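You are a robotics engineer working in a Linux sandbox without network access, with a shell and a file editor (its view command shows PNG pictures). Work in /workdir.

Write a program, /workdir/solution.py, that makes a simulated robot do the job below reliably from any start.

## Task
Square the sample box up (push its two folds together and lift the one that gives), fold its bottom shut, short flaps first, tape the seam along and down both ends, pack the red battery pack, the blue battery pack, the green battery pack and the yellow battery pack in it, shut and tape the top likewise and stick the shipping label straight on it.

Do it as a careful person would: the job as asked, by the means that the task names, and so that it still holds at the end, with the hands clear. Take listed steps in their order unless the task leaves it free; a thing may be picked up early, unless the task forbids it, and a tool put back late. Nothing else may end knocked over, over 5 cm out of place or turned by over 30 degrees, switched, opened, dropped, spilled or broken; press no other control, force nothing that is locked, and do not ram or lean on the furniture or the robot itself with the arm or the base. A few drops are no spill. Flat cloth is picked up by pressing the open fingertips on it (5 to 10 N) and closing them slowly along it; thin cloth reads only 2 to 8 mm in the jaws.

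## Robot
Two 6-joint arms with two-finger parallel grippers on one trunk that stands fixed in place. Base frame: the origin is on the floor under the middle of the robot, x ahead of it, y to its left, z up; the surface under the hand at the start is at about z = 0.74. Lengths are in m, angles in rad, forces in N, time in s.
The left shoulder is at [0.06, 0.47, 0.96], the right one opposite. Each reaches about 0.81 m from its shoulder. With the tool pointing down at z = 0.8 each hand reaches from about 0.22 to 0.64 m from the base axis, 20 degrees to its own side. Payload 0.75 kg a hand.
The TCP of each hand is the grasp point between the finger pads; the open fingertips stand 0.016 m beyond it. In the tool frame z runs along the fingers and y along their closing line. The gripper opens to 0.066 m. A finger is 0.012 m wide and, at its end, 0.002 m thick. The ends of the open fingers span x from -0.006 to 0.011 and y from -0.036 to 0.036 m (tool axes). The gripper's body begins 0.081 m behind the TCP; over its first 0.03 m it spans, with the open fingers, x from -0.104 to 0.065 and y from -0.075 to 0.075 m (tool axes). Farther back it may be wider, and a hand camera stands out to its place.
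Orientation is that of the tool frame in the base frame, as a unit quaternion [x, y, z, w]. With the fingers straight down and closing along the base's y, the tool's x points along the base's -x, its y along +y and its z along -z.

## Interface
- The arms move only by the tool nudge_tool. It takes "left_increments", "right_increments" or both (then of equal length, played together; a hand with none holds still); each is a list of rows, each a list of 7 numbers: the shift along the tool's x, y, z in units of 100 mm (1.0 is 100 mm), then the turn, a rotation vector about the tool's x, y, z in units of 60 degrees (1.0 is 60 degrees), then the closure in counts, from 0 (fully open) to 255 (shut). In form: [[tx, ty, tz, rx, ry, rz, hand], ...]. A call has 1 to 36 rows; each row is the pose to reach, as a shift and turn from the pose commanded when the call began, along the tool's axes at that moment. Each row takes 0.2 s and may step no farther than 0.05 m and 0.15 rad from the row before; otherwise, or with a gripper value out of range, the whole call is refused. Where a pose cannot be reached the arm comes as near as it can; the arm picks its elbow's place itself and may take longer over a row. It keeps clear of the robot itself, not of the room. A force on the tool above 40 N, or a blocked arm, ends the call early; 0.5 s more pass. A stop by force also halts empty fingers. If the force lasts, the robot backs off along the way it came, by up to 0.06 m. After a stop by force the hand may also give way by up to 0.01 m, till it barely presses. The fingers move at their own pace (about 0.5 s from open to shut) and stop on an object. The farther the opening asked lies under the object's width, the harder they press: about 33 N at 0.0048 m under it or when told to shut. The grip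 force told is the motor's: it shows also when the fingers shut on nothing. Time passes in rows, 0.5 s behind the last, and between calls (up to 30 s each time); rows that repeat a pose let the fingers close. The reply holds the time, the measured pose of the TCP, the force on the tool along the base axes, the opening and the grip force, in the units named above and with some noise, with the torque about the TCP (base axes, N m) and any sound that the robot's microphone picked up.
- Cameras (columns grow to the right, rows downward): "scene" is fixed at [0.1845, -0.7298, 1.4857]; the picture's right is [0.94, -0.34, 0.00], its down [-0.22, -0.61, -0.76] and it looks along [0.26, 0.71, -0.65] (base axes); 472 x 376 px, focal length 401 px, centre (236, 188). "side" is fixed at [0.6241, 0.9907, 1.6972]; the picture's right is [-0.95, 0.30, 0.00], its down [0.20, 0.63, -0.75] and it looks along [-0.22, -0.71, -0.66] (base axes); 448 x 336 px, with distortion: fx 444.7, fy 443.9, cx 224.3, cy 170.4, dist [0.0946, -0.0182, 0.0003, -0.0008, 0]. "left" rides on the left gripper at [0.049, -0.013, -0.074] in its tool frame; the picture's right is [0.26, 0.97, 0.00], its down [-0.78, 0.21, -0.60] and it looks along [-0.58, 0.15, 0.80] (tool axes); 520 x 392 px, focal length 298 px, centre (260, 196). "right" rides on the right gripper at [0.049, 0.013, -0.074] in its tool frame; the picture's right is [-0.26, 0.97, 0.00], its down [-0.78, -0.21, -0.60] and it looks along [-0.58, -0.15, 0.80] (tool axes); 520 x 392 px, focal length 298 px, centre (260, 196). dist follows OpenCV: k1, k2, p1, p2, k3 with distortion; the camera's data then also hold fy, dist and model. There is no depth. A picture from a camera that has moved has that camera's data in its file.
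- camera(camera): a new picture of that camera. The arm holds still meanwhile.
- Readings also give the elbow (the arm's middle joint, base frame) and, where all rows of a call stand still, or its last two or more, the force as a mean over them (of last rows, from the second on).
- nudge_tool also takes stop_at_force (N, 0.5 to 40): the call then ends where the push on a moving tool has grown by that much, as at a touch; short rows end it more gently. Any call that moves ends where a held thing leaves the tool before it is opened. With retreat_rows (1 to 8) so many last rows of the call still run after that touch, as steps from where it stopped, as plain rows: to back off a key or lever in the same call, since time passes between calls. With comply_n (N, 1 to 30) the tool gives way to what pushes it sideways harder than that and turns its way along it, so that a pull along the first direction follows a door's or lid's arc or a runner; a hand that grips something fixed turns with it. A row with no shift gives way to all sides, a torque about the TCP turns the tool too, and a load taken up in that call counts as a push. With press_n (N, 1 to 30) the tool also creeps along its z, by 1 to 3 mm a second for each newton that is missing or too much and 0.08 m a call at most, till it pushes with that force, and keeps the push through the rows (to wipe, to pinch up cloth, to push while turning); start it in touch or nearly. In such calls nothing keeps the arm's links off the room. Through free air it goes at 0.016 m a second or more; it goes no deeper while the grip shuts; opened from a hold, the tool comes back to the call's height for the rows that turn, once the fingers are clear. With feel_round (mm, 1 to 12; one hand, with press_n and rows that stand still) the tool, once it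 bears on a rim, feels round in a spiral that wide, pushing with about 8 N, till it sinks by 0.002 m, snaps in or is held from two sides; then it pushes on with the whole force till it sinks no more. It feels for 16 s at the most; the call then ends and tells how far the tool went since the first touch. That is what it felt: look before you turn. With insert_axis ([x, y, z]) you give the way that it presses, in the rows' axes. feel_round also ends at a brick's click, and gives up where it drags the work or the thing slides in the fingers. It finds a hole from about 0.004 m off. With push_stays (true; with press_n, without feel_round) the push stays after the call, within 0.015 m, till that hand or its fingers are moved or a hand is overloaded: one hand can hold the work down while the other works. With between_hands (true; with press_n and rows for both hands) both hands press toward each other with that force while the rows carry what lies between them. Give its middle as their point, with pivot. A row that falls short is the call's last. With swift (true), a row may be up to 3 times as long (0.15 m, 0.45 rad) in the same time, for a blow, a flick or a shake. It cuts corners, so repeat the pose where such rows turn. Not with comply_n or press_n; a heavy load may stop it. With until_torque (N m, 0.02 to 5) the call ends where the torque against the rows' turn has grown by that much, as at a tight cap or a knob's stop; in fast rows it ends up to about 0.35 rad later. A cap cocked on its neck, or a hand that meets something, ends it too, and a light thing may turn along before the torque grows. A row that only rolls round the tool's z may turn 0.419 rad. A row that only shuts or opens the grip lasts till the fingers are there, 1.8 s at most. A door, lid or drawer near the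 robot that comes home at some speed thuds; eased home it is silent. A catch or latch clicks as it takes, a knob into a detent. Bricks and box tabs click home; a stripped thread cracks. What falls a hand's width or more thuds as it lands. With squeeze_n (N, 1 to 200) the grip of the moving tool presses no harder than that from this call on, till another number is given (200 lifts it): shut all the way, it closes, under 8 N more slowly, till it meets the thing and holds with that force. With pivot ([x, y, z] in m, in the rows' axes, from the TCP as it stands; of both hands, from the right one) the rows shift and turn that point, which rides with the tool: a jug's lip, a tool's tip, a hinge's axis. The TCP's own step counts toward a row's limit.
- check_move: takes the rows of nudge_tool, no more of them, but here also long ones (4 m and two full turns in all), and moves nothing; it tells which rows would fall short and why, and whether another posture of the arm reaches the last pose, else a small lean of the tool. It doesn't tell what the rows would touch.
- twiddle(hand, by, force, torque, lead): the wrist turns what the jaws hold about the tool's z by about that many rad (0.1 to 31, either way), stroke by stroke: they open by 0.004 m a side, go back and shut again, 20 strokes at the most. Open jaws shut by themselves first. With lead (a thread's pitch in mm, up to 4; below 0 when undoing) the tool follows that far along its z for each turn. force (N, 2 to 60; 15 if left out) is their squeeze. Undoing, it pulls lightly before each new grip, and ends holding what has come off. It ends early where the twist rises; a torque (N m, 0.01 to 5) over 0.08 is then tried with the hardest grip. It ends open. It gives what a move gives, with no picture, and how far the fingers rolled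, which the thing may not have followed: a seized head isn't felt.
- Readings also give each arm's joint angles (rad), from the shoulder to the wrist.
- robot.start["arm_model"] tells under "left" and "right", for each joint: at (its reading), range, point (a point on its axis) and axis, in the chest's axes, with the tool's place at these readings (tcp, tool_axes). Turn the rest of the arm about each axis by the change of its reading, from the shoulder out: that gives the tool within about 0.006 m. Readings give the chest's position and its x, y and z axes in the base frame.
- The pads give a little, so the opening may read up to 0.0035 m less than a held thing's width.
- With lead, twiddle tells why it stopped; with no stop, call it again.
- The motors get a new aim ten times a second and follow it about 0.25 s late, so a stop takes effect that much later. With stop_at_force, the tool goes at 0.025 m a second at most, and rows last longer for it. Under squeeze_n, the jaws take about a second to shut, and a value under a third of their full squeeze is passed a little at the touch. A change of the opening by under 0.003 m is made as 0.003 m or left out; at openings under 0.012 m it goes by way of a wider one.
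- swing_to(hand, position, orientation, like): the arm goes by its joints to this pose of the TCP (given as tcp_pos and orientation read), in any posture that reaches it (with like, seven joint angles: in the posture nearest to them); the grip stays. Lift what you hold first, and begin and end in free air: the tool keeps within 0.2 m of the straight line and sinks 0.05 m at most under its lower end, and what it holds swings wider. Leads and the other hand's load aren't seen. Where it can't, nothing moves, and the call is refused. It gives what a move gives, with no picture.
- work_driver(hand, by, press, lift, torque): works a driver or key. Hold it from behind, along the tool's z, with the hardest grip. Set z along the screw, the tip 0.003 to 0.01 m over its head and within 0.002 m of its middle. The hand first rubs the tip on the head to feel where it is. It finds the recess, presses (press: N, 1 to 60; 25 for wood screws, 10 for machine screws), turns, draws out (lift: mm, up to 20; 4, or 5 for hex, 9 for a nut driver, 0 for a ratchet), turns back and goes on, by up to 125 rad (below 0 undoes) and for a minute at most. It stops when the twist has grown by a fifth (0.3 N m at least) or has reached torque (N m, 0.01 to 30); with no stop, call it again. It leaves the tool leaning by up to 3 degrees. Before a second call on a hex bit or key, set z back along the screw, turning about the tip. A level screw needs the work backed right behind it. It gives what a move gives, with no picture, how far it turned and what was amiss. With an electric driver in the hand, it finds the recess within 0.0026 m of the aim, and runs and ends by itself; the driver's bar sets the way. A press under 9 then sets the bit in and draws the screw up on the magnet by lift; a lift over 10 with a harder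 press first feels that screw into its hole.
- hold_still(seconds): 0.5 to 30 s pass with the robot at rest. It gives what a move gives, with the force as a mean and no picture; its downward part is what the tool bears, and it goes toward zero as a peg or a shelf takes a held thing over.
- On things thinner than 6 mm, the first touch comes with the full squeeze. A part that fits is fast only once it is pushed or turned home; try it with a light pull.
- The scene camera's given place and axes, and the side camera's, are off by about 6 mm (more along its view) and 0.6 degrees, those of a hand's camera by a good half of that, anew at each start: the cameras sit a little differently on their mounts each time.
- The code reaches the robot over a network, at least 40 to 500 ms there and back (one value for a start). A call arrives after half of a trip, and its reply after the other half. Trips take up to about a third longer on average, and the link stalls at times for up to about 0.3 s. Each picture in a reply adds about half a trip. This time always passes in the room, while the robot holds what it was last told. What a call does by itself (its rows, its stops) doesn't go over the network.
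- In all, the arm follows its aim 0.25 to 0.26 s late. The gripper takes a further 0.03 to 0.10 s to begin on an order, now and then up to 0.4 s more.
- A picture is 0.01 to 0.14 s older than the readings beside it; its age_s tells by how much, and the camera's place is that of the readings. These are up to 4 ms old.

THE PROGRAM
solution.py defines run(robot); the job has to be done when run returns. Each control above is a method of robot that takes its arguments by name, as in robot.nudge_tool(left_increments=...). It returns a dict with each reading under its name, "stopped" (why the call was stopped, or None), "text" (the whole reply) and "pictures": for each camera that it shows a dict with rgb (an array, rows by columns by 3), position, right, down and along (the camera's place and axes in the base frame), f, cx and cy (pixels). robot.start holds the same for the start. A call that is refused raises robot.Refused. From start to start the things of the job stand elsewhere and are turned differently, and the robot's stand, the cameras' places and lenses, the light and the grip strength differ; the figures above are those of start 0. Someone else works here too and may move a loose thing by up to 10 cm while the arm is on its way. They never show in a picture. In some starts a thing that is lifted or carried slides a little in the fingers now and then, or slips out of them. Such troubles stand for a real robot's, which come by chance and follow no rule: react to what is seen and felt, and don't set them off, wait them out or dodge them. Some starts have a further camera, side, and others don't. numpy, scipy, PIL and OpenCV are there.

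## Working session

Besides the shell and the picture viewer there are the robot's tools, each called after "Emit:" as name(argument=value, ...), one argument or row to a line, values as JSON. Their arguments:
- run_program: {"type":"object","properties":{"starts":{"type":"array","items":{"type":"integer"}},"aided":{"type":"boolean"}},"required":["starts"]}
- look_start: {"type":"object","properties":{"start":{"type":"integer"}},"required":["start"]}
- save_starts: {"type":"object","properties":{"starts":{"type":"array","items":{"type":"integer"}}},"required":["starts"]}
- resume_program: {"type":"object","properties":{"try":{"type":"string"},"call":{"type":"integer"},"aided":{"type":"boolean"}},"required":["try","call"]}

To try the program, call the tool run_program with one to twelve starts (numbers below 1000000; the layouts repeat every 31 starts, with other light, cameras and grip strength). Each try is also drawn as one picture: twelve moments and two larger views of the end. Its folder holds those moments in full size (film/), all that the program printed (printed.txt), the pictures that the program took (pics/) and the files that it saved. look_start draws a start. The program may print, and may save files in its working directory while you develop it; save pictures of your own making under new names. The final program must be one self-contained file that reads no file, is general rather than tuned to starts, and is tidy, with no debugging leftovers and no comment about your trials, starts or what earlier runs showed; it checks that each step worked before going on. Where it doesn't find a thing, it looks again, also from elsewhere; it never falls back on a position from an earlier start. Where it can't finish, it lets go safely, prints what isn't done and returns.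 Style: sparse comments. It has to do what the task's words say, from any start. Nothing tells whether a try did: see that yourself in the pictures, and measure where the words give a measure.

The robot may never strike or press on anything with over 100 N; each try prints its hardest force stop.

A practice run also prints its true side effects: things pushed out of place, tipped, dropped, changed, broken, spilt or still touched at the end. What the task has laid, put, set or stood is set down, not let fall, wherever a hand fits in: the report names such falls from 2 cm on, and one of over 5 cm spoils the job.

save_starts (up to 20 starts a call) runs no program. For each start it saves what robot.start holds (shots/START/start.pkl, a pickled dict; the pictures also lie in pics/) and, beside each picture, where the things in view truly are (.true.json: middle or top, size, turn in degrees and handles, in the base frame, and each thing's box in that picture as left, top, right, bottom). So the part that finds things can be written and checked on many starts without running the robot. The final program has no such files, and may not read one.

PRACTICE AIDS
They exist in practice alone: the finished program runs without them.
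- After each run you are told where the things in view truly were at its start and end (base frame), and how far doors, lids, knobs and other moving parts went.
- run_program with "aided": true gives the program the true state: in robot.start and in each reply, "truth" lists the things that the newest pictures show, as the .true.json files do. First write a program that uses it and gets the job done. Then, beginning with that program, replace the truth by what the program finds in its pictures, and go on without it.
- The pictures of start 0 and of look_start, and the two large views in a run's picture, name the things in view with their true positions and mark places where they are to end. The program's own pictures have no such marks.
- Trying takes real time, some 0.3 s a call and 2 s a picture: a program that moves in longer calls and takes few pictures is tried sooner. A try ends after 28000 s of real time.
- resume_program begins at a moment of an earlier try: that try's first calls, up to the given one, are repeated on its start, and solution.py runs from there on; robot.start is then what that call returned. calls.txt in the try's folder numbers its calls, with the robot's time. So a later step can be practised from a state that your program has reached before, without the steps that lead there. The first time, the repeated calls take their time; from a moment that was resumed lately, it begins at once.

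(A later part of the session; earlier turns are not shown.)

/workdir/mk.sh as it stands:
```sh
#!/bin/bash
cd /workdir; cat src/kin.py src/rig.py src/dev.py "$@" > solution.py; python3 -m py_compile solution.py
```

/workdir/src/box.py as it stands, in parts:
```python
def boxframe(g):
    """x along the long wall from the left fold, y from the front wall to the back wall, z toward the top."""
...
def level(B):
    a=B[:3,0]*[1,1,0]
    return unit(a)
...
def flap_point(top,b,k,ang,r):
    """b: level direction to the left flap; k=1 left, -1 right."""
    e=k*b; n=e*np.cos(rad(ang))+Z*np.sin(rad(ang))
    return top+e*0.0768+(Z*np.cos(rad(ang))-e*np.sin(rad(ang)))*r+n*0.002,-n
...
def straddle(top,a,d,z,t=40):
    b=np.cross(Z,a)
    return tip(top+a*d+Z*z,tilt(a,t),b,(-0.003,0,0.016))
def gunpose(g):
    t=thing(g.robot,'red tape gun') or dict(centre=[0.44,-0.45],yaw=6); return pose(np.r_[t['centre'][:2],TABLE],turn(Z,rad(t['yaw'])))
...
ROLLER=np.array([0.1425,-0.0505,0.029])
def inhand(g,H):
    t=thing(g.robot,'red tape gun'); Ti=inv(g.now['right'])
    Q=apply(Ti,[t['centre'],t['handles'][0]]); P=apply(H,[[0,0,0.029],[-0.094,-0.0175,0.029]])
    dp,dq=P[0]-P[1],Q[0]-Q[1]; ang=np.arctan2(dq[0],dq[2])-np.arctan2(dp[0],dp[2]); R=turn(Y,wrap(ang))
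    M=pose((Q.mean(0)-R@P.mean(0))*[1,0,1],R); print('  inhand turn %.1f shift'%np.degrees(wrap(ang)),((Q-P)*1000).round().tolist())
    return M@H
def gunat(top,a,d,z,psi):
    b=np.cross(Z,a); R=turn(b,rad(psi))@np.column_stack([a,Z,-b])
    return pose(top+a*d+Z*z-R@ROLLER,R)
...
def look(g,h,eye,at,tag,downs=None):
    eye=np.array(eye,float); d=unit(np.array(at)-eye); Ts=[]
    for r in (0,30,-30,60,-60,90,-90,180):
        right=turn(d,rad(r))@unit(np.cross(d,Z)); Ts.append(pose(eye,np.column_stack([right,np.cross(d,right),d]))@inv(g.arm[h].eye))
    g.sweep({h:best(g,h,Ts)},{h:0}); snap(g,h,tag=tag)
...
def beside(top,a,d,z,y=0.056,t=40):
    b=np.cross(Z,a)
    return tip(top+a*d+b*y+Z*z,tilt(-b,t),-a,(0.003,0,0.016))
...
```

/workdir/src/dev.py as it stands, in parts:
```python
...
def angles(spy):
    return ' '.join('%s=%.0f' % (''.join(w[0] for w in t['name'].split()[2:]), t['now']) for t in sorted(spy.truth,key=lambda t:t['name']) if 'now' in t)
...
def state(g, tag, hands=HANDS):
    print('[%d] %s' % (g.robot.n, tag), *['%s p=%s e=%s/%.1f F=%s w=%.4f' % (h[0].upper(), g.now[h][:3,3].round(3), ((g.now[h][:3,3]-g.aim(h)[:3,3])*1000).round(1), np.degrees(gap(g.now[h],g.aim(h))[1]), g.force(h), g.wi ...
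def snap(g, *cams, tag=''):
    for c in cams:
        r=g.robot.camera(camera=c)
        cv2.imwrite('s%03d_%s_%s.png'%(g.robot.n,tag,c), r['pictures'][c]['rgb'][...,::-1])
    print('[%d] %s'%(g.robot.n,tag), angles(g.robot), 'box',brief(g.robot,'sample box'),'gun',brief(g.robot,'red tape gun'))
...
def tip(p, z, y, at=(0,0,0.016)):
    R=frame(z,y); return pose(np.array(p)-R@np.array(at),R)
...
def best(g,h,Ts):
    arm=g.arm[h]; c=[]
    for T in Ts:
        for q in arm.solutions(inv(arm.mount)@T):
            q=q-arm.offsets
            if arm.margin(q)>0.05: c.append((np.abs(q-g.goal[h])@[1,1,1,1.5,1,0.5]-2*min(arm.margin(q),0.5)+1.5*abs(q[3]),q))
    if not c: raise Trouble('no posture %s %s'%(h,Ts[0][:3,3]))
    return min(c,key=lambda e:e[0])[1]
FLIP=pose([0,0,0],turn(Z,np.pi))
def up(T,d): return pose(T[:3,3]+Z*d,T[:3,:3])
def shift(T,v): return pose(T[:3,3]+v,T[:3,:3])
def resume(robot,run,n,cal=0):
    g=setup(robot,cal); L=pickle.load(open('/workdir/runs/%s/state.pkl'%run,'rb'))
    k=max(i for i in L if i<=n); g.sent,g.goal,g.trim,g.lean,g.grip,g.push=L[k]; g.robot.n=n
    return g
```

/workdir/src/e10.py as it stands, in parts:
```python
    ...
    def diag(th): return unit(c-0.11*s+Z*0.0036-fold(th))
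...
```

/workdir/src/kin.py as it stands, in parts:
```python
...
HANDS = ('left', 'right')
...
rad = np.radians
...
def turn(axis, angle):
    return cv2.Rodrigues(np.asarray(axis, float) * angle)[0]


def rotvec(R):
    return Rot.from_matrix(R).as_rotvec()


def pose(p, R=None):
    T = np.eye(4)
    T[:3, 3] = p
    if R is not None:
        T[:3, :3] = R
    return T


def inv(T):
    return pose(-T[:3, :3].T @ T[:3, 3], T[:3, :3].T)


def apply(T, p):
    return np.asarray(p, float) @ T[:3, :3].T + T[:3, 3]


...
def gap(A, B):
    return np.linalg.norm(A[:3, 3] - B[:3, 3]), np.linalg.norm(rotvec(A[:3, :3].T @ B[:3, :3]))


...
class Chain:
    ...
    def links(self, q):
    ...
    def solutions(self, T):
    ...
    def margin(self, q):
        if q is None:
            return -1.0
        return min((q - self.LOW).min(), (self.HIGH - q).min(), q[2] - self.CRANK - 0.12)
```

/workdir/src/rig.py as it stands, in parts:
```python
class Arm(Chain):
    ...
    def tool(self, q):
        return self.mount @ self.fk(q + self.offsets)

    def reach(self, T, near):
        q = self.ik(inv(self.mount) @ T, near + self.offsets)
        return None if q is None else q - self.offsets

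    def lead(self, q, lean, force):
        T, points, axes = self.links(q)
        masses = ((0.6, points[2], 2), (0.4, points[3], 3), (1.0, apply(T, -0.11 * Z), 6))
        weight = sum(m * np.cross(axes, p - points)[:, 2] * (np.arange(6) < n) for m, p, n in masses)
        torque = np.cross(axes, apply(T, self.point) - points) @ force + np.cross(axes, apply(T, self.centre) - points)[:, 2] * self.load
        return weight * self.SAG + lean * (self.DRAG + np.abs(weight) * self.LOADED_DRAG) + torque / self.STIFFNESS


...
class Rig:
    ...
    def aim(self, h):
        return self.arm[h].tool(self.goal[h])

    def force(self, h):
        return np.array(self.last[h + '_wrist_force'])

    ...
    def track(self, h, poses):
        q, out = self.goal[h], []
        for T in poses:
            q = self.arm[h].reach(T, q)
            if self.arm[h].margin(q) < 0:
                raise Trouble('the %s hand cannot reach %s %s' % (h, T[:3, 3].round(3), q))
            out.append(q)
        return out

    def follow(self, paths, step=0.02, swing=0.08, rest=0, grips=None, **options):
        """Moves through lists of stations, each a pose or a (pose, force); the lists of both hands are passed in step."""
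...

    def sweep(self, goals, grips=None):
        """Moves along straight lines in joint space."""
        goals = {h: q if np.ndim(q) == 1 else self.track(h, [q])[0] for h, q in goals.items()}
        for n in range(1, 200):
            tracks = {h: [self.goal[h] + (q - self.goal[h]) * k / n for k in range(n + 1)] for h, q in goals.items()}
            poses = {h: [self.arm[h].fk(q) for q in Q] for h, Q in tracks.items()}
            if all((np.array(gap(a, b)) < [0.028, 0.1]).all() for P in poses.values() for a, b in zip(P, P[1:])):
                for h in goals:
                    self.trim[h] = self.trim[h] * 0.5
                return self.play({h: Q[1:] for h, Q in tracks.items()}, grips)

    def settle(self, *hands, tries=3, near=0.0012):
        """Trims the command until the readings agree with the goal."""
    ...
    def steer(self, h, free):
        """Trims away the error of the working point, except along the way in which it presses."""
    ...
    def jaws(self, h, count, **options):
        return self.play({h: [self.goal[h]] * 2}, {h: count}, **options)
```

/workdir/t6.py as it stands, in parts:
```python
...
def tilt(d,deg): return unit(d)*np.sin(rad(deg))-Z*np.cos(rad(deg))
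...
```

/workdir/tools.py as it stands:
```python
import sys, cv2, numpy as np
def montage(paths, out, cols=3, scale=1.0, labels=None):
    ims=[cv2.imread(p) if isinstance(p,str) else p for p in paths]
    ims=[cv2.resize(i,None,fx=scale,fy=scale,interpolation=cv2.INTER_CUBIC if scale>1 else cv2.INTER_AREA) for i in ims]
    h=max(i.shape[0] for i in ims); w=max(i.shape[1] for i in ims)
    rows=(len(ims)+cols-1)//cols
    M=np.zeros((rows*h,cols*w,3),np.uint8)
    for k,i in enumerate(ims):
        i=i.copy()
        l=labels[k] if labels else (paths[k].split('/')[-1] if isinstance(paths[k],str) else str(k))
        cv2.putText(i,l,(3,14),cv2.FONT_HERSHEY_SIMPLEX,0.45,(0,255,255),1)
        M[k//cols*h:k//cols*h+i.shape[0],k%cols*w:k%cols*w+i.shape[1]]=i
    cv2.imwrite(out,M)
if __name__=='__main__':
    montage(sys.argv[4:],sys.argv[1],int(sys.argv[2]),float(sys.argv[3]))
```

Emit:
resume_program(
  try="035_start0",
  call=343,
  aided=true,
)

```text
start 0: the program ran to its end; ended at 912 s after 109 calls; force stops 0; side effects: none; picture: runs/036_start0/film.png
truly, at the start (base frame, m): sample box middle [0.406, -0.097, 0.742], turned -71.0 degrees; battery pack middle [0.334, 0.134, 0.75], turned 167.0 degrees; sample box inside top [0.368, -0.11, 0.818], turned -71.0 degrees; battery pack middle [0.301, 0.311, 0.75], turned -67.0 degrees; battery pack middle [0.473, 0.112, 0.75], turned 18.0 degrees; battery pack middle [0.46, 0.237, 0.75], turned 10.0 degrees; shipping label middle [0.607, 0.198, 0.815], turned -85.0 degrees; sample box left bottom flap middle [0.319, -0.09, 0.748], turned to 0.0 degrees (shut 90.0, open 0.0); sample box front bottom flap middle [0.327, -0.124, 0.742], turned to 0.0 degrees (shut 90.0, open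 0.0); sample box left wall middle [0.395, -0.064, 0.748], turned to 2.0 degrees (shut 90.0, open 0.0); sample box left top flap middle [0.47, -0.038, 0.748], turned to 0.0 degrees (shut 90.0, open 0.0); clipboard middle [0.5, 0.375, 0.746], turned -88.0 degrees; sample box back bottom flap middle [0.375, -0.266, 0.751], turned to 0.0 degrees (shut 90.0, open 0.0); sample box front top flap middle [0.485, -0.07, 0.742], turned to 0.0 degrees (shut 90.0, open 0.0); sample box back wall middle [0.454, -0.239, 0.751], turned to 178.0 degrees (shut 90.0, open 0.0); label feeder middle [0.633, 0.2, 0.777], turned -85.0 degrees
truly, at the end (base frame, m): sample box middle [0.372, -0.089, 0.787], turned -177.0 degrees; battery pack middle [0.364, -0.014, 0.753], turned 94.0 degrees; battery pack middle [0.367, -0.015, 0.793], turned -86.0 degrees; battery pack middle [0.366, -0.017, 0.773], turned 94.0 degrees; battery pack middle [0.363, -0.013, 0.813], turned 93.0 degrees; shipping label middle [0.607, 0.198, 0.815], turned -85.0 degrees; sample box back top flap middle [0.356, 0.089, 0.862], turned to -41.3 degrees (shut 90.0, open 0.0); sample box left top flap middle [0.476, -0.007, 0.867], turned to 0.0 degrees (shut 90.0, open 0.0); sample box back wall middle [0.358, 0.064, 0.787], turned to 92.5 degrees (shut 90.0, open 0.0); sample box right top flap middle [0.253, -0.019, 0.867], turned to 0.1 degrees (shut 90.0, open 0.0); sample box front top flap middle [0.373, -0.114, 0.862], turned to -40.2 degrees (shut 90.0, open 0.0); sample box left wall middle [0.476, -0.007, 0.787], turned to 87.5 degrees (shut 90.0, open 0.0); sample box back bottom flap middle [0.359, 0.026, 0.742], turned to 90.0 degrees (shut 90.0, open 0.0); sample box right wall middle [0.253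, -0.018, 0.787], turned to 87.5 degrees (shut 90.0, open 0.0); sample box left bottom flap middle [0.438, -0.01, 0.745], turned to 89.7 degrees (shut 90.0, open 0.0); sample box right bottom flap middle [0.291, -0.015, 0.745], turned to 89.7 degrees (shut 90.0, open 0.0)
truly, parts that move: sample box left bottom flap turns from 90 (shut) to 0 (open) degrees: 0 at the start, 0 to 90 on the way, 89.7 at the end; sample box front bottom flap turns from 90 (shut) to 0 (open) degrees: 0 at the start, 0 to 90.2 on the way, 90 at the end; sample box left wall turns from 90 (shut) to 0 (open) degrees: 2 at the start, 2 to 87.6 on the way, 87.5 at the end; sample box left top flap turns from 90 (shut) to 0 (open) degrees: 0 at the start, 0 to 0 on the way, 0 at the end; sample box back bottom flap turns from 90 (shut) to 0 (open) degrees: 0 at the start, 0 to 90.3 on the way, 90 at the end; sample box front top flap turns from 90 (shut) to 0 (open) degrees: 0 at the start, -79.7 to 0.3 on the way, -40.2 at the end; sample box back wall turns from 90 (shut) to 0 (open) degrees: 178 at the start, 92.4 to 178 on the way, 92.5 at the end; sample box right bottom flap turns from 90 (shut) to 0 (open) degrees: 90 at the start, 89.7 to 90 on the way, 89.7 at the end
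2, 0.311, 0.75], -67.0), ([0.457, 0.247, 0.77], 1.0), ([0.459, 0.238, 0.75], 9.0)]
[389] grip L p=[0.458 0.248 0.782] e=[1.5 0.9 0.9]/0.3 F=[-1.2  0.1  3.6] w=0.0504
[395] over L p=[ 0.362 -0.013  0.868] e=[-2.3  1.5 -6.6]/0.9 F=[-0.9  1.6 -2.1] w=0.0504
[397] over1 bbf=90 btf=-41 bw=92 fbf=90 ftf=-40 ltf=0 lw=88 rbf=90 rtf=0 rw=88 box ([0.371, -0.089, 0.787], -177.0, 90) gun None
[400] near L p=[ 0.365 -0.014  0.792] e=[-0.2  0.4 -0.5]/0.4 F=[-0.7  0.2 -1.1] w=0.0504
[401] set L p=[ 0.365 -0.015  0.787] e=[ 0.7 -0.9  4.3]/0.3 F=[-2.3  4.4  2.9] w=0.0504
[404] in1 bbf=90 btf=-41 bw=92 ftf=-40 lbf=90 ltf=0 lw=88 rbf=90 rtf=0 rw=88 box ([0.371, -0.089, 0.787], -177.0, 90) gun None
[([0.363, -0.013, 0.754], 94.0), ([0.302, 0.311, 0.75], -67.0), ([0.365, -0.016, 0.774], 94.0), ([0.459, 0.239, 0.75], 9.0)]
[411] grip L p=[0.301 0.31  0.763] e=[-0.3 -1.1  2. ]/0.4 F=[-0.2  0.9  3.7] w=0.0504
[417] over L p=[ 0.365 -0.014  0.875] e=[ 0.2 -0.1  0.3]/0.0 F=[-2.7  4.4 -1.6] w=0.0504
[419] over2 bbf=90 btf=-41 bw=92 fbf=90 ftf=-40 ltf=0 lw=88 rbf=90 rtf=0 rw=88 box ([0.371, -0.089, 0.787], -177.0, 90) gun None
[423] near L p=[ 0.365 -0.013  0.809] e=[ 0.4  1.8 -3.9]/0.5 F=[ 2.  -0.9  2. ] w=0.0504
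[424] set L p=[ 0.367 -0.015  0.808] e=[ 1.8 -0.2  5.2]/0.3 F=[-0.5  0.6  8. ] w=0.0504
[427] in2 bbf=90 btf=-41 bw=92 ftf=-40 lbf=90 ltf=0 lw=88 rbf=90 rtf=0 rw=88 box ([0.371, -0.089, 0.787], -177.0, 90) gun None
[([0.363, -0.014, 0.754], 94.0), ([0.366, -0.014, 0.793], -86.0), ([0.365, -0.017, 0.774], 94.0), ([0.459, 0.239, 0.75], 9.0)]
[434] grip L p=[0.46  0.236 0.762] e=[ 1.2 -1.6  1.4]/0.2 F=[-0.7  0.7  2.1] w=0.0504
[440] over L p=[ 0.362 -0.014  0.875] e=[-2.6  0.  -0.3]/0.5 F=[-2.8  4.1 -1.7] w=0.0504
[442] over3 bbf=90 btf=-41 bw=92 fbf=90 ftf=-40 ltf=0 lw=88 rbf=90 rtf=0 rw=88 box ([0.372, -0.089, 0.787], -177.0, 90) gun None
[446] near L p=[ 0.363 -0.014  0.828] e=[-2.1  0.8 -4.8]/0.6 F=[ 0.3 -0.4 -0.5] w=0.0504
[447] set L p=[ 0.363 -0.013  0.827] e=[-1.4  0.9  4.6]/0.1 F=[ 0.5 -2.5  5.5] w=0.0504
[450] in3 bbf=90 btf=-41 bw=92 ftf=-40 lbf=90 ltf=0 lw=88 rbf=90 rtf=0 rw=88 box ([0.372, -0.089, 0.787], -177.0, 90) gun None
[([0.364, -0.014, 0.753], 94.0), ([0.367, -0.015, 0.793], -86.0), ([0.366, -0.017, 0.773], 94.0), ([0.363, -0.013, 0.813], 93.0)]
[452] e bbf=90 btf=-41 bw=92 ftf=-40 lbf=90 ltf=0 lw=88 rbf=90 rtf=0 rw=88 box ([0.372, -0.089, 0.787], -177.0, 90) gun None
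box [ 0.3645 -0.0127  0.7873] x [-1.   -0.06  0.  ] bottom [-0.  0. -1.] res 0.0027 n=11
```

```bash
cd /workdir && ls runs/036_start0/s*.png | tr '\n' ' '; python3 tools.py v/a.png 3 0.75 runs/036_start0/s396*.png runs/036_start0/s404*.png runs/036_start0/s441*.png runs/036_start0/s450*.png runs/036_start0/s442*.png runs/036_start0/s452*.png
```

```text
runs/036_start0/s344_b_side.png runs/036_start0/s345_b_scene.png runs/036_start0/s352_turned_side.png runs/036_start0/s355_c_side.png runs/036_start0/s356_c_scene.png runs/036_start0/s361_d_side.png runs/036_start0/s362_d_scene.png runs/036_start0/s373_over0_left.png runs/036_start0/s374_over0_scene.png runs/036_start0/s382_in0_left.png runs/036_start0/s396_over1_left.png runs/036_start0/s397_over1_scene.png runs/036_start0/s404_in1_left.png runs/036_start0/s418_over2_left.png runs/036_start0/s419_over2_scene.png runs/036_start0/s427_in2_left.png runs/036_start0/s441_over3_left.png runs/036_start0/s442_over3_scene.png runs/036_start0/s450_in3_left.png runs/036_start0/s451_e_side.png runs/036_start0/s452_e_scene.png 
```

View /workdir/v/a.png

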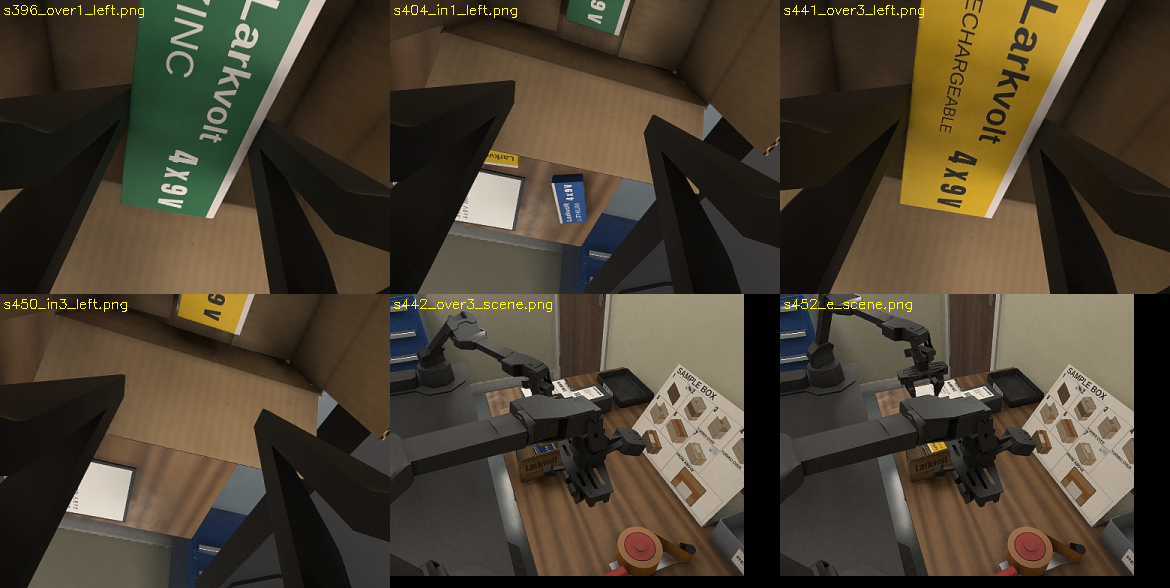

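```bash
cd /workdir && python3 - <<'E'
s=open('src/rig.py').read()
s=s.replace('''    def lead(self, q, lean, force):''','''    def ease(self, T, near):
        """Like reach, but where the wrist is nearly straight it gives up a little of the turn rather than spin."""
        q = self.reach(T, near)
        if q is None or (self.margin(q) > 0.06 and abs(q[3] - near[3]) < 0.25):
            return q
        q, weights, hold = near.copy(), np.repeat([1, 0.05], 3), np.diag([0, 0, 0, 1e-5, 0, 0])
        low, high = np.maximum(self.LOW + 0.06, near - 0.3), np.minimum(self.HIGH - 0.06, near + 0.3)

        def error(p):
            A = self.tool(p)
            return np.r_[np.r_[T[:3, 3] - A[:3, 3], rotvec(T[:3, :3] @ A[:3, :3].T)] * weights, 0.002 * (p[3] - near[3])]
        fit = least_squares(error, np.clip(near, low, high), bounds=(low, high), max_nfev=12)
        return fit.x if (np.array(gap(self.tool(fit.x), T)) < [0.002, 0.1]).all() else None

    def lead(self, q, lean, force):''').replace("        q, weights, hold = near.copy(), np.repeat([1, 0.05], 3), np.diag([0, 0, 0, 1e-5, 0, 0])\n","        weights = np.repeat([1, 0.05], 3)\n")
s=s.replace("q = self.arm[h].reach(T, q)\n            if self.arm[h].margin(q) < 0:","q = self.arm[h].ease(T, q)\n            if self.arm[h].margin(q) < 0:")
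open('src/rig.py','w').write(s)
E
cat > src/top.py <<'E'
def fold_short2(g,top,a,amax=150):
    b=np.cross(Z,a); K={'left':1,'right':-1}
    def P(h,ang):
        k=K[h]; r=np.interp(ang,[60,130],[0.055,0.042]); e=k*a; n=e*np.cos(rad(ang))+Z*np.sin(rad(ang))
        p=top+e*0.1118+(Z*np.cos(rad(ang))-e*np.sin(rad(ang)))*r+n*0.003
        if h=='left': z=-Z-b*np.tan(rad(np.interp(ang,[0,60,130],[32,24,14])))+a*np.tan(rad(np.interp(ang,[0,90,130],[8,0,-3])))
        else: z=tilt(-e,np.interp(ang,[95,145],[20,4]))
        return tip(p,z,a,(0.003,0,0.016)), -n*0.16/r
    g.sweep({h:best(g,h,[shift(P(h,0)[0],K[h]*a*0.018+Z*0.03)]) for h in HANDS},{h:255 for h in HANDS}); print(g.goal)
    g.follow({h:shift(P(h,0)[0],K[h]*a*0.014) for h in HANDS}); g.settle(*HANDS,near=0.002)
    g.follow({h:[P(h,x) for x in np.linspace(0,90,7)] for h in HANDS},step=0.008); state(g,'short'); print(angles(g.robot))
    for h in HANDS: g.steer(h,Z)
    g.follow({h:[P(h,x) for x in np.linspace(100,amax,6)] for h in HANDS},step=0.008,rest=2); state(g,'short'); snap(g,'side',tag='short')
    g.follow({h:[P(h,125)[0],P(h,100)[0],shift(P(h,90)[0],Z*0.1+K[h]*b*0.04)] for h in HANDS},step=0.01)
def fold_long2(g,top,a,start=0):
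    b=np.cross(Z,a); K={'left':1,'right':-1}
    def P(h,ang,F=None):
        p,n=flap_point(top,b,K[h],ang,0.055); return tip(p,tilt(-K[h]*b,np.interp(ang,[-45,0,60],[55,35,30])),b,(0.003,0,0.016)),n*(5*np.clip((ang-start)/60+0.1,0,1) if F is None else F)
    out=lambda h: K[h]*b*np.cos(rad(start))+Z*np.sin(rad(start))
    g.sweep({h:best(g,h,[shift(P(h,start)[0],K[h]*b*0.05+Z*0.04)]) for h in HANDS},{h:255 for h in HANDS})
    g.follow({h:[shift(P(h,start)[0],K[h]*b*0.04),shift(P(h,start)[0],out(h)*0.008)] for h in HANDS}); g.settle(*HANDS,near=0.002)
    g.follow({h:[P(h,x) for x in np.linspace(start,80,13)]+[P(h,90),P(h,90,10)] for h in HANDS},step=0.008,rest=1); state(g,'long'); print(angles(g.robot))
    g.follow({h:[P(h,x)[0] for x in (85,65,45)]+[shift(P(h,45)[0],Z*0.06+K[h]*b*0.1)] for h in HANDS},step=0.012)
E
cat > src/e30.py <<'E'
def main(robot):
    g=resume(robot,'036_start0',452); snap(g,'side','scene',tag='a'); B=boxframe(g); a=level(B); a=a if a[0]>0 else -a
    fold_short2(g,np.r_[B[:2,3],B[2,3]+0.0418],a); snap(g,'side','scene',tag='b')
    fold_long2(g,np.r_[B[:2,3],B[2,3]+0.0455],a,-41); g.sweep({'left':tip([0.33,0.25,1.0],-Z,Y),'right':tip([0.33,-0.55,0.9],-Z,Y)},{'left':0,'right':0}); snap(g,'side','scene',tag='c'); boxframe(g)
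E
./mk.sh src/box.py src/tape.py src/over.py src/top.py src/e30.py
```

```text
(no output)
```

Emit:
resume_program(
  try="036_start0",
  call=452,
  aided=true,
)

```text
start 0: the program ran to its end; ended at 962 s after 18 calls; force stops 0; side effects: none; picture: runs/037_start0/film.png
truly, at the start (base frame, m): sample box middle [0.406, -0.097, 0.742], turned -71.0 degrees; battery pack middle [0.334, 0.134, 0.75], turned 167.0 degrees; sample box inside top [0.368, -0.11, 0.818], turned -71.0 degrees; battery pack middle [0.301, 0.311, 0.75], turned -67.0 degrees; battery pack middle [0.473, 0.112, 0.75], turned 18.0 degrees; battery pack middle [0.46, 0.237, 0.75], turned 10.0 degrees; shipping label middle [0.607, 0.198, 0.815], turned -85.0 degrees; sample box left bottom flap middle [0.319, -0.09, 0.748], turned to 0.0 degrees (shut 90.0, open 0.0); sample box front bottom flap middle [0.327, -0.124, 0.742], turned to 0.0 degrees (shut 90.0, open 0.0); sample box left wall middle [0.395, -0.064, 0.748], turned to 2.0 degrees (shut 90.0, open 0.0); sample box left top flap middle [0.47, -0.038, 0.748], turned to 0.0 degrees (shut 90.0, open 0.0); clipboard middle [0.5, 0.375, 0.746], turned -88.0 degrees; sample box back bottom flap middle [0.375, -0.266, 0.751], turned to 0.0 degrees (shut 90.0, open 0.0); sample box front top flap middle [0.485, -0.07, 0.742], turned to 0.0 degrees (shut 90.0, open 0.0); sample box back wall middle [0.454, -0.239, 0.751], turned to 178.0 degrees (shut 90.0, open 0.0); label feeder middle [0.633, 0.2, 0.777], turned -85.0 degrees
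truly, at the end (base frame, m): sample box middle [0.378, -0.09, 0.787], turned -176.0 degrees; battery pack middle [0.371, -0.014, 0.813], turned 92.0 degrees; shipping label middle [0.607, 0.198, 0.815], turned -85.0 degrees; sample box front top flap middle [0.376, -0.062, 0.859], turned to 47.4 degrees (shut 90.0, open 0.0); sample box back top flap middle [0.369, 0.036, 0.859], turned to 47.2 degrees (shut 90.0, open 0.0); sample box back wall middle [0.367, 0.064, 0.787], turned to 90.1 degrees (shut 90.0, open 0.0); sample box right top flap middle [0.299, -0.018, 0.831], turned to 86.7 degrees (shut 90.0, open 0.0); sample box left top flap middle [0.446, -0.008, 0.831], turned to 86.7 degrees (shut 90.0, open 0.0); sample box back bottom flap middle [0.37, 0.026, 0.742], turned to 90.0 degrees (shut 90.0, open 0.0); sample box right wall middle [0.261, -0.02, 0.787], turned to 89.9 degrees (shut 90.0, open 0.0); sample box left wall middle [0.484, -0.005, 0.787], turned to 89.9 degrees (shut 90.0, open 0.0); sample box right bottom flap middle [0.299, -0.018, 0.745], turned to 89.7 degrees (shut 90.0, open 0.0); label feeder middle [0.633, 0.2, 0.777], turned -85.0 degrees; red tape gun middle [0.443, -0.449, 0.769], turned 6.0 degrees; clipboard middle [0.5, 0.375, 0.746], turned -88.0 degrees; leaflet middle [0.787, -0.214, 0.873], turned -91.0 degrees
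truly, parts that move: sample box left bottom flap turns from 90 (shut) to 0 (open) degrees: 0 at the start, 0 to 89.9 on the way, 89.7 at the end; sample box front bottom flap turns from 90 (shut) to 0 (open) degrees: 0 at the start, 0 to 90.2 on the way, 90 at the end; sample box left wall turns from 90 (shut) to 0 (open) degrees: 2 at the start, 2 to 89.9 on the way, 89.9 at the end; sample box left top flap turns from 90 (shut) to 0 (open) degrees: 0 at the start, 0 to 147.3 on the way, 86.7 at the end; sample box back bottom flap turns from 90 (shut) to 0 (open) degrees: 0 at the start, 0 to 90.2 on the way, 90 at the end; sample box front top flap turns from 90 (shut) to 0 (open) degrees: 0 at the start, -79.7 to 90.3 on the way, 47.4 at the end; sample box back wall turns from 90 (shut) to 0 (open) degrees: 178 at the start, 90.1 to 178 on the way, 90.1 at the end; sample box back top flap turns from 90 (shut) to 0 (open) degrees: 1.1 at the start, -81.5 to 90.3 on the way, 47.2 at the end
[454] a bbf=90 btf=-41 bw=92 ftf=-40 lbf=90 ltf=0 lw=88 rbf=90 rtf=0 rw=88 box ([0.372, -0.089, 0.787], -177.0, 90) gun None
box [ 0.3645 -0.0127  0.7873] x [-1.   -0.06  0.  ] bottom [-0.  0. -1.] res 0.0027 n=11
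{'left': array([ 0.7588,  0.7591,  0.9455,  0.2839,  0.9694, -0.8359]), 'right': array([ 1.3676,  0.3896,  1.5168, -0.4098,  1.1568,  2.9955])}
[460] short L p=[ 0.422 -0.008  0.848] e=[-4.6 -2.1 -0.5]/0.4 F=[-2.9  4.9  3.2] w=0.0000 R p=[ 0.298 -0.017  0.849] e=[0.7 2.8 1.4]/0.5 F=[0.2 3.1 4.6] w=0.0000
btf=-41 bw=92 fbf=90 ftf=-40 lbf=90 ltf=92 lw=88 rbf=90 rtf=85 rw=88
[461] short L p=[ 0.451 -0.009  0.811] e=[-2.  -2.7  0.7]/0.3 F=[-7.   2.7  2.1] w=0.0000 R p=[ 0.275 -0.022  0.81 ] e=[-0.6 -1.1 -0. ]/0.5 F=[ 3.2 -1.6  2.8] w=0.0000
[462] short bbf=90 bw=92 fbf=90 ftf=-40 lbf=90 ltf=147 lw=88 rbf=90 rtf=149 rw=88 box ([0.372, -0.089, 0.787], -177.0, 90) gun None
[465] b bbf=90 btf=-41 bw=92 fbf=90 ftf=-40 lbf=90 ltf=81 lw=88 rbf=90 rtf=82 rw=88 box ([0.372, -0.089, 0.787], -177.0, 90) gun None
[469] long L p=[0.374 0.018 0.85 ] e=[8.3 1.  0.9]/1.3 F=[ 4.9 -0.4  6.3] w=0.0000 R p=[ 0.374 -0.044  0.846] e=[ 4.6 -2.  -2.3]/0.6 F=[2.1 0.7 6.8] w=0.0000
bbf=90 btf=90 bw=90 fbf=90 ftf=90 lbf=90 ltf=90 lw=90 rbf=90 rtf=90 rw=90
Traceback (most recent call last):
  File "solution.py", line 333, in run
    try: main(robot)
         ~~~~^^^^^^^
  File "solution.py", line 625, in main
    fold_long2(g,np.r_[B[:2,3],B[2,3]+0.0455],a,-41); g.sweep({'left':tip([0.33,0.25,1.0],-Z,Y),'right':tip([0.33,-0.55,0.9],-Z,Y)},{'left':0,'right':0}); snap(g,'side','scene',tag='c'); boxframe(g)
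                                                      ~~~~~~~^^^^^^^^^^^^^^^^^^^^^^^^^^^^^^^^^^^^^^^^^^^^^^^^^^^^^^^^^^^^^^^^^^^^^^^^^^^^^^^^^^^^^^^^^^^^
  File "solution.py", line 257, in sweep
    goals = {h: q if np.ndim(q) == 1 else self.track(h, [q])[0] for h, q in goals.items()}
                                          ~~~~~~~~~~^^^^^^^^
  File "solution.py", line 233, in track
    raise Trouble('the %s hand cannot reach %s %s' % (h, T[:3, 3].round(3), q))
<run_path>.Trouble: the left hand cannot reach [0.33  0.25  1.016] None
```

```bash
cd /workdir && python3 - <<'E'
s=open('src/rig.py').read()
i=s.index('    def ease('); j=s.index('    def lead(')
s=s[:i]+'''    def moved(self, q, by):
        """The posture with the fingertips moved and the wrist's joints left as they are."""
        q = q.copy()
        goal = apply(self.tool(q), 0.016 * Z) + by
        for _ in range(6):
            T, points, axes = self.links(q + self.offsets)
            p = apply(T, 0.016 * Z)
            q[:3] += np.linalg.solve(np.cross(axes[:3], p - points[:3]).T, goal - apply(self.mount, p))
        return q

'''+s[j:]
s=s.replace("self.arm[h].ease(T, q)","self.arm[h].reach(T, q)")
s=s.replace("def sweep(self, goals, grips=None):","def sweep(self, goals, grips=None, step=0.028):").replace("< [0.028, 0.1]","< [step, 0.1]")
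open('src/rig.py','w').write(s)
E
cat > src/tape2.py <<'E'
def gungrip(arm,G):
    c=[]
    for t in (27,23,31,20,34):
        for dy in (0,2,-2,4,-4):
            for ro in (0,2.5,-2.5):
                L=tip([-0.03,-0.017,0.0065],tilt(X,t),-Y,(0.003,0,0.016)); p=apply(L,[0,0,0]); M=pose(p,turn(Z,rad(dy))@turn(X,rad(ro)))@pose(-p)
                for q in arm.solutions(inv(arm.mount)@G@M@L):
                    q=q-arm.offsets
                    if q[3]+q[5]<-2 : c.append((min(arm.margin(q),0.3)+min(abs(q[4]),0.12)-0.008*abs(t-27)-0.015*abs(dy)-0.03*abs(ro),t,dy,ro,q,L))
    e=max(c,key=lambda e:e[0]); print('grip',e[:5]); return e[4],L if 0 else e[5]
def takegun2(g):
    h='right'; arm=g.arm[h]; G=gunpose(g); q,L=gungrip(arm,G); H=inv(L); back=-g.arm[h].tool(q)[:3,2]
    g.sweep({h:arm.moved(q,back*0.06+Z*0.08)},{h:60}); g.sweep({h:arm.moved(q,back*0.045)}); g.settle(h); state(g,'pre',[h]); print(g.q[h],g.goal[h]); snap(g,h,tag='pre')
    g.sweep({h:q},step=0.008); g.settle(h); g.jaws(h,255); state(g,'gun',[h]); print(g.q[h]); snap(g,h,tag='gripped')
    arm.centre=apply(H,[0.02,0,0.025]); arm.load=4.0
    g.sweep({h:arm.moved(q,Z*0.04)},step=0.008); g.sweep({h:arm.moved(q,Z*0.16)},step=0.015); snap(g,h,'side',tag='lifted'); print(g.q[h],g.goal[h])
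    return H,q
def branch(arm,T,sign=-1):
    return next(q-arm.offsets for q in arm.solutions(inv(arm.mount)@T) if q[4]*sign>0)
def tapepass2(g,H,top,a,F=6,FW=5,end=0.045):
    h='right'; b=np.cross(Z,a); W=0.1136; r=0.012
    P=lambda d,z,psi,fa=0,fz=0: (gunat(top,a,d,z,psi)@inv(H),a*fa+Z*fz)
    def rep(tag):
        p=apply(g.now[h]@H,ROLLER)-top; p=np.array([p@a,p@b,p[2]]); print(' ',g.robot.n,tag,(p*1000).round(1),g.force(h),g.width[h],g.q[h][3:].round(2)); return p
    g.follow({h:P(W+r+0.008,0.03,82)}); g.settle(h,near=0.002); g.follow({h:P(W+r+0.007,-0.036,82)},step=0.008); g.settle(h); snap(g,'side',tag='far')
    g.follow({h:[P(W+r,-0.036,82),P(W+r,-0.036,82,-FW)]},step=0.004,rest=2); rep('press'); g.steer(h,a)
    g.follow({h:P(W+r,-0.022,82,-FW,1)},step=0.003); rep('up'); g.steer(h,a)
    g.follow({h:P(W+r,-0.008,82,-FW,1)},step=0.003); rep('up'); g.steer(h,a)
    g.follow({h:[P(W+r,-0.006,82),P(W+r,r+0.002,82)]},step=0.004); g.settle(h,tries=2,near=0.002); rep('free')
    g.follow({h:P(W-0.005,r+0.003,82)},step=0.004); g.settle(h,tries=2,near=0.002); rep('free')
    g.follow({h:[P(W-0.005,r,82),P(W-0.005,r,82,0,-F)]},step=0.004,rest=1); rep('over'); g.steer(h,Z)
    for d in (0.085,0.055):
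        g.follow({h:P(d,r,82,-1,-F)},step=0.005); rep('top'); g.steer(h,Z)
    S=g.aim('left'); g.follow({'left':[up(S,0.005),shift(S,Z*0.04-a*0.02)]},step=0.01)
    g.sweep({'left':best(g,'left',[beside(top,a,-0.01,0.04,0.09),beside(top,a,-0.01,0.04,0.09)@FLIP])})
    R=g.aim('left')[:3,:3]; Lp=lambda z: tip(top+b*0.056+Z*z,R[:,2],R[:,1],(0.003,0,0.016))
    g.follow({'left':Lp(0.02)}); g.settle('left',tries=1,near=0.002); g.follow({'left':[Lp(0.002),(Lp(0.002),-12*Z)]},step=0.006); state(g,'beside',['left']); snap(g,'side',tag='beside')
    for d,psi in ((0.04,55),(0.01,30),(-0.03,30),(-0.07,32),(-0.108,40)):
        g.follow({h:P(d,r,psi,-1,-F)},step=0.006,swing=0.06); rep('top'); g.steer(h,Z)
    g.follow({h:[P(-0.110,r,41),P(-W-r-0.003,r,41),P(-W-r-0.003,-0.008,41)]},step=0.004); g.settle(h,near=0.002); rep('free')
    g.follow({h:[P(-W-r,-0.008,41),P(-W-r,-0.008,41,FW)]},step=0.004,rest=1); rep('press'); g.steer(h,a)
    for z in (-0.026,-end):
        g.follow({h:P(-W-r,z,41,FW,-1)},step=0.004); rep('down'); g.steer(h,a)
    snap(g,'side','scene',tag='down')
    g.follow({h:[P(-W-r,-end,41),P(-W-r-0.008,-end+0.004,41),P(-W-r-0.012,0.085,41)]},step=0.01); rep('away')
    return P,rep
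E
cat > src/e31.py <<'E'
def main(robot):
    g=resume(robot,'037_start0',465); snap(g,'side','scene',tag='a'); B=boxframe(g); a=level(B); a=a if a[0]>0 else -a
    fold_long2(g,np.r_[B[:2,3],B[2,3]+0.0455],a,-41); g.sweep({'left':best(g,'left',[tip([0.33,0.25,1.0],-Z,Y)]),'right':best(g,'right',[tip([0.33,-0.55,0.9],-Z,Y)])},{'left':0,'right':0}); snap(g,'side','scene',tag='c'); B=boxframe(g)
    a=level(B); a=a if a[0]>0 else -a; b=np.cross(Z,a); top=np.r_[B[:2,3],B[2,3]+0.0473]; h='right'; arm=g.arm[h]
    H,q=takegun2(g); P=lambda d,z,psi: gunat(top,a,d,z,psi)@inv(H)
    g.sweep({h:branch(arm,shift(P(0.14,0.09,55),-b*0.2))}); snap(g,'side','right',tag='up'); print(g.q[h],g.goal[h]); H=inhand(g,H)
    look(g,'left',[0.42,0.05,1.05],[0.45,-0.21,0.98],'show')
    S=lambda z: straddle(top,a,-0.015,z,40,0)
    g.sweep({'left':best(g,'left',[S(0.07)])},{'left':0}); g.settle('left',near=0.002); g.arm['left'].point=np.array([-0.003,0,0.016])
    g.follow({'left':[S(0.045),(S(0.015),-6*Z)]},step=0.008); g.steer('left',Z)
    g.follow({'left':[(S(0.0),-10*Z),(S(0.0),-15*Z)]},step=0.006); state(g,'held',['left']); snap(g,'side',tag='held')
    pickle.dump((H,top,a,q),open('tape.pkl','wb')); g.arm[h].point=apply(H,ROLLER)
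    g.follow({h:P(0.14,0.07,80)})
    P,rep=tapepass2(g,H,top,a); snap(g,'side',tag='end'); inhand(g,H)
E
./mk.sh src/box.py src/tape.py src/over.py src/top.py src/tape2.py src/e31.py
```

```text
(no output)
```

Emit:
resume_program(
  try="037_start0",
  call=465,
  aided=true,
)

```text
start 0: the program ran to its end; ended at 1112 s after 79 calls; force stops 0; side effects: order back top is still touched; order gun is still touched; picture: runs/038_start0/film.png
truly, at the start (base frame, m): sample box middle [0.406, -0.097, 0.742], turned -71.0 degrees; battery pack middle [0.334, 0.134, 0.75], turned 167.0 degrees; sample box inside top [0.368, -0.11, 0.818], turned -71.0 degrees; battery pack middle [0.301, 0.311, 0.75], turned -67.0 degrees; battery pack middle [0.473, 0.112, 0.75], turned 18.0 degrees; battery pack middle [0.46, 0.237, 0.75], turned 10.0 degrees; shipping label middle [0.607, 0.198, 0.815], turned -85.0 degrees; sample box left bottom flap middle [0.319, -0.09, 0.748], turned to 0.0 degrees (shut 90.0, open 0.0); sample box front bottom flap middle [0.327, -0.124, 0.742], turned to 0.0 degrees (shut 90.0, open 0.0); sample box left wall middle [0.395, -0.064, 0.748], turned to 2.0 degrees (shut 90.0, open 0.0); sample box left top flap middle [0.47, -0.038, 0.748], turned to 0.0 degrees (shut 90.0, open 0.0); clipboard middle [0.5, 0.375, 0.746], turned -88.0 degrees; sample box back bottom flap middle [0.375, -0.266, 0.751], turned to 0.0 degrees (shut 90.0, open 0.0); sample box front top flap middle [0.485, -0.07, 0.742], turned to 0.0 degrees (shut 90.0, open 0.0); sample box back wall middle [0.454, -0.239, 0.751], turned to 178.0 degrees (shut 90.0, open 0.0); label feeder middle [0.633, 0.2, 0.777], turned -85.0 degrees
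truly, at the end (base frame, m): sample box middle [0.377, -0.089, 0.787], turned -176.0 degrees; shipping label middle [0.607, 0.198, 0.815], turned -85.0 degrees; sample box back top flap middle [0.369, 0.027, 0.833], turned to 90.3 degrees (shut 90.0, open 0.0); sample box back wall middle [0.366, 0.065, 0.787], turned to 90.1 degrees (shut 90.0, open 0.0); red tape gun middle [0.167, -0.026, 1.049], turned 6.0 degrees; sample box left top flap middle [0.445, -0.007, 0.829], turned to 90.0 degrees (shut 90.0, open 0.0); sample box right top flap middle [0.298, -0.017, 0.829], turned to 90.0 degrees (shut 90.0, open 0.0); sample box front top flap middle [0.374, -0.05, 0.833], turned to 90.3 degrees (shut 90.0, open 0.0); sample box left wall middle [0.483, -0.004, 0.787], turned to 89.9 degrees (shut 90.0, open 0.0); sample box right wall middle [0.26, -0.019, 0.787], turned to 89.9 degrees (shut 90.0, open 0.0); label feeder middle [0.633, 0.2, 0.777], turned -85.0 degrees; clipboard middle [0.5, 0.375, 0.746], turned -88.0 degrees
truly, parts that move: sample box left bottom flap turns from 90 (shut) to 0 (open) degrees: 0 at the start, 0 to 89.7 on the way, 89.7 at the end; sample box front bottom flap turns from 90 (shut) to 0 (open) degrees: 0 at the start, 0 to 90 on the way, 90 at the end; sample box left wall turns from 90 (shut) to 0 (open) degrees: 2 at the start, 2 to 89.9 on the way, 89.9 at the end; sample box left top flap turns from 90 (shut) to 0 (open) degrees: 0 at the start, 0 to 147.3 on the way, 90 at the end; sample box back bottom flap turns from 90 (shut) to 0 (open) degrees: 0 at the start, 0 to 90 on the way, 90 at the end; sample box front top flap turns from 90 (shut) to 0 (open) degrees: 0 at the start, -40.4 to 90.3 on the way, 90.3 at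 the end; sample box back wall turns from 90 (shut) to 0 (open) degrees: 178 at the start, 90.1 to 178 on the way, 90.1 at the end; sample box back top flap turns from 90 (shut) to 0 (open) degrees: -41.3 at the start, -41.3 to 90.3 on the way, 90.3 at the end
.854] e=[-0.4 -4.1  8.9]/1.3 F=[ 2.2 -3.9 18.4] w=0.0653
[501] held btf=90 bw=90 ftf=89 ltf=90 lw=90 rtf=90 rw=90 box ([0.377, -0.089, 0.787], -176.0, 90) gun ([0.488, -0.203, 1.069], 8.0, 92)
[511] far btf=90 bw=90 ftf=89 ltf=90 lw=90 rtf=90 rw=90 box ([0.377, -0.089, 0.787], -176.0, 90) gun ([0.535, -0.003, 0.944], 5.0, 90)
   [512] heard: rip
  512 press [119.6   0.6 -37.2] [ 7.4  2.2 -5.2] 0.0221 [-2.07 -0.94  1.52]
   [513] heard: rip
  513 up [117.3   1.9 -21.3] [ 5.6  0.8 -7.2] 0.0221 [-2.09 -0.95  1.54]
  514 up [116.5   2.7  -8.9] [ 5.5  0.9 -6.4] 0.0221 [-2.1  -0.95  1.56]
  517 free [127.6   1.7  26. ] [-4.5 -3.4 -5.5] 0.0218 [-2.16 -1.01  1.65]
  519 free [107.8   0.3  13.2] [ 4.1  3.6 -5.2] 0.0218 [-2.14 -0.96  1.62]
   [520] heard: rip
  520 over [109.6   0.1   9.9] [ 4.8  3.2 -0.6] 0.0218 [-2.13 -0.95  1.59]
   [521] heard: rip
  521 top [79.6 -0.1 11.1] [ 3.7  3.1 -0.2] 0.0218 [-2.1  -0.91  1.58]
   [522] heard: rip
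  522 top [53.  -0.1 11.2] [4.9 3.1 0.9] 0.0218 [-2.06 -0.86  1.51]
[527] beside L p=[0.368 0.056 0.849] e=[ 1.1 -0.3  1.8]/0.5 F=[ 1.2  1.4 14. ] w=0.0658
[528] beside btf=90 bw=90 ftf=90 ltf=90 lw=90 rtf=90 rw=90 box ([0.377, -0.089, 0.787], -176.0, 90) gun ([0.452, -0.005, 0.994], 19.0, 92)
  529 top [35.8 -0.9 10.5] [3.6 2.1 0.5] 0.0218 [-1.42 -0.39  0.52]
   [530] heard: rip, rip
  530 top [12.4 -3.   9.2] [0.5 1.6 1.8] 0.0218 [ 0.04 -0.65 -1.17]
   [531] heard: rip
  531 top [-30.1  -1.5   8.4] [ 1.7  2.3 -0.1] 0.0218 [ 0.2  -0.67 -1.26]
   [532] heard: rip
  532 top [-69.   -1.3   8.9] [0.8 3.6 0.1] 0.0218 [ 0.39 -0.68 -1.36]
   [533] heard: rip
  533 top [-107.6   -0.8    9.9] [ 1.4 -1.2 -0.8] 0.0218 [ 0.53 -0.52 -1.37]
  537 free [-130.4   -4.9  -17.4] [-0.5  1.1 -6.6] 0.0218 [ 0.55 -0.57 -1.33]
   [538] heard: rip
  538 press [-119.9   -6.6  -13.5] [-5.   2.  -4.6] 0.0223 [ 0.53 -0.57 -1.34]
   [539] heard: rip
  539 down [-117.8    0.3  -18.9] [-4.9  1.  -1.7] 0.0226 [ 0.46 -0.62 -1.26]
   [540] heard: rip, snap, rip
  540 down [-117.6   -0.2  -43.5] [-6.2  0.4 -1.3] 0.0226 [ 0.41 -0.7  -1.2 ]
[542] down btf=90 bw=90 ftf=90 ltf=90 lw=90 rtf=90 rw=90 box ([0.377, -0.089, 0.787], -176.0, 90) gun ([0.181, -0.025, 0.918], 5.0, 92)
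   [543] heard: snap
  543 away [-132.9    1.8   85.7] [-0.1  0.6 -5.8] 0.0226 [ 1.13 -0.35 -1.96]
[544] end btf=90 bw=90 ftf=90 ltf=90 lw=90 rtf=90 rw=90 box ([0.377, -0.089, 0.787], -176.0, 90) gun ([0.167, -0.026, 1.049], 6.0, 92)
  inhand turn -0.9 shift [[3.0, 3.0, 1.0], [3.0, -3.0, -1.0]]
```

```bash
cd /workdir && head -32 runs/038_start0/printed.txt | tail -24 | cut -c1-220; ls runs/038_start0/s*.png | sed 's/.*\///' | tr '\n' ' '; python3 tools.py v/a.png 3 0.75 runs/038_start0/s*pre_right.png runs/038_start0/s*gripped_right.png runs/038_start0/s*up_right.png runs/038_start0/s*show_left.png runs/038_start0/s*down_side.png runs/038_start0/s*end_side.png
```

```text
[-0.047   0.1595  2.5965 -0.5772 -0.1829 -2.7851] [-0.0428  0.1623  2.591  -0.5738 -0.1748 -2.776 ]
[479] pre bbf=90 btf=47 bw=90 ftf=47 ltf=87 lw=90 rtf=87 rw=90 box ([0.377, -0.089, 0.787], -176.0, 90) gun ([0.443, -0.449, 0.769], 6.0, 0)
[484] gun R p=[ 0.409 -0.47   0.761] e=[ 3.6 -0.2  1.1]/0.7 F=[-0.1 -0.6  9. ] w=0.0218
[-0.0292  0.3553  2.4619 -0.5399 -0.1789 -2.8015]
[485] gripped bbf=90 btf=47 bw=90 ftf=47 ltf=87 lw=90 rtf=87 rw=90 box ([0.377, -0.089, 0.787], -176.0, 90) gun ([0.449, -0.446, 0.769], 7.0, 0)
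[489] lifted bbf=90 btf=47 bw=90 ftf=47 ltf=87 lw=90 rtf=87 rw=90 box ([0.377, -0.089, 0.787], -176.0, 90) gun ([0.435, -0.444, 0.937], 8.0, 22)
[-0.0266 -0.2386  2.6487 -0.5897 -0.1687 -2.765 ] [-0.0338 -0.2415  2.6562 -0.5738 -0.1748 -2.776 ]
[492] up bbf=90 btf=47 bw=90 ftf=47 lbf=90 ltf=87 lw=90 rbf=90 rtf=87 rw=90 box ([0.377, -0.089, 0.787], -176.0, 90) gun ([0.487, -0.205, 1.068], 8.0, 92)
[ 0.2684  0.0387  1.8448 -1.8624 -1.0242  0.7431] [ 0.2701  0.0367  1.8419 -1.8658 -1.028   0.7525]
  inhand turn -2.3 shift [[1.0, -1.0, 2.0], [3.0, -0.0, -1.0]]
[494] show btf=47 bw=90 ftf=47 ltf=87 lw=90 rtf=87 rw=90 box ([0.377, -0.089, 0.787], -176.0, 90) gun ([0.487, -0.204, 1.068], 8.0, 92)
[500] held L p=[ 0.344 -0.018  0.854] e=[-0.4 -4.1  8.9]/1.3 F=[ 2.2 -3.9 18.4] w=0.0653
[501] held btf=90 bw=90 ftf=89 ltf=90 lw=90 rtf=90 rw=90 box ([0.377, -0.089, 0.787], -176.0, 90) gun ([0.488, -0.203, 1.069], 8.0, 92)
[511] far btf=90 bw=90 ftf=89 ltf=90 lw=90 rtf=90 rw=90 box ([0.377, -0.089, 0.787], -176.0, 90) gun ([0.535, -0.003, 0.944], 5.0, 90)
   [512] heard: rip
  512 press [119.6   0.6 -37.2] [ 7.4  2.2 -5.2] 0.0221 [-2.07 -0.94  1.52]
   [513] heard: rip
  513 up [117.3   1.9 -21.3] [ 5.6  0.8 -7.2] 0.0221 [-2.09 -0.95  1.54]
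  514 up [116.5   2.7  -8.9] [ 5.5  0.9 -6.4] 0.0221 [-2.1  -0.95  1.56]
  517 free [127.6   1.7  26. ] [-4.5 -3.4 -5.5] 0.0218 [-2.16 -1.01  1.65]
  519 free [107.8   0.3  13.2] [ 4.1  3.6 -5.2] 0.0218 [-2.14 -0.96  1.62]
   [520] heard: rip
  520 over [109.6   0.1   9.9] [ 4.8  3.2 -0.6] 0.0218 [-2.13 -0.95  1.59]
   [521] heard: rip
s466_a_side.png s467_a_scene.png s475_c_side.png s476_c_scene.png s479_pre_right.png s485_gripped_right.png s488_lifted_right.png s489_lifted_side.png s491_up_side.png s492_up_right.png s494_show_left.png s501_held_side.png s511_far_side.png s528_beside_side.png s541_down_side.png s542_down_scene.png s544_end_side.png 
```

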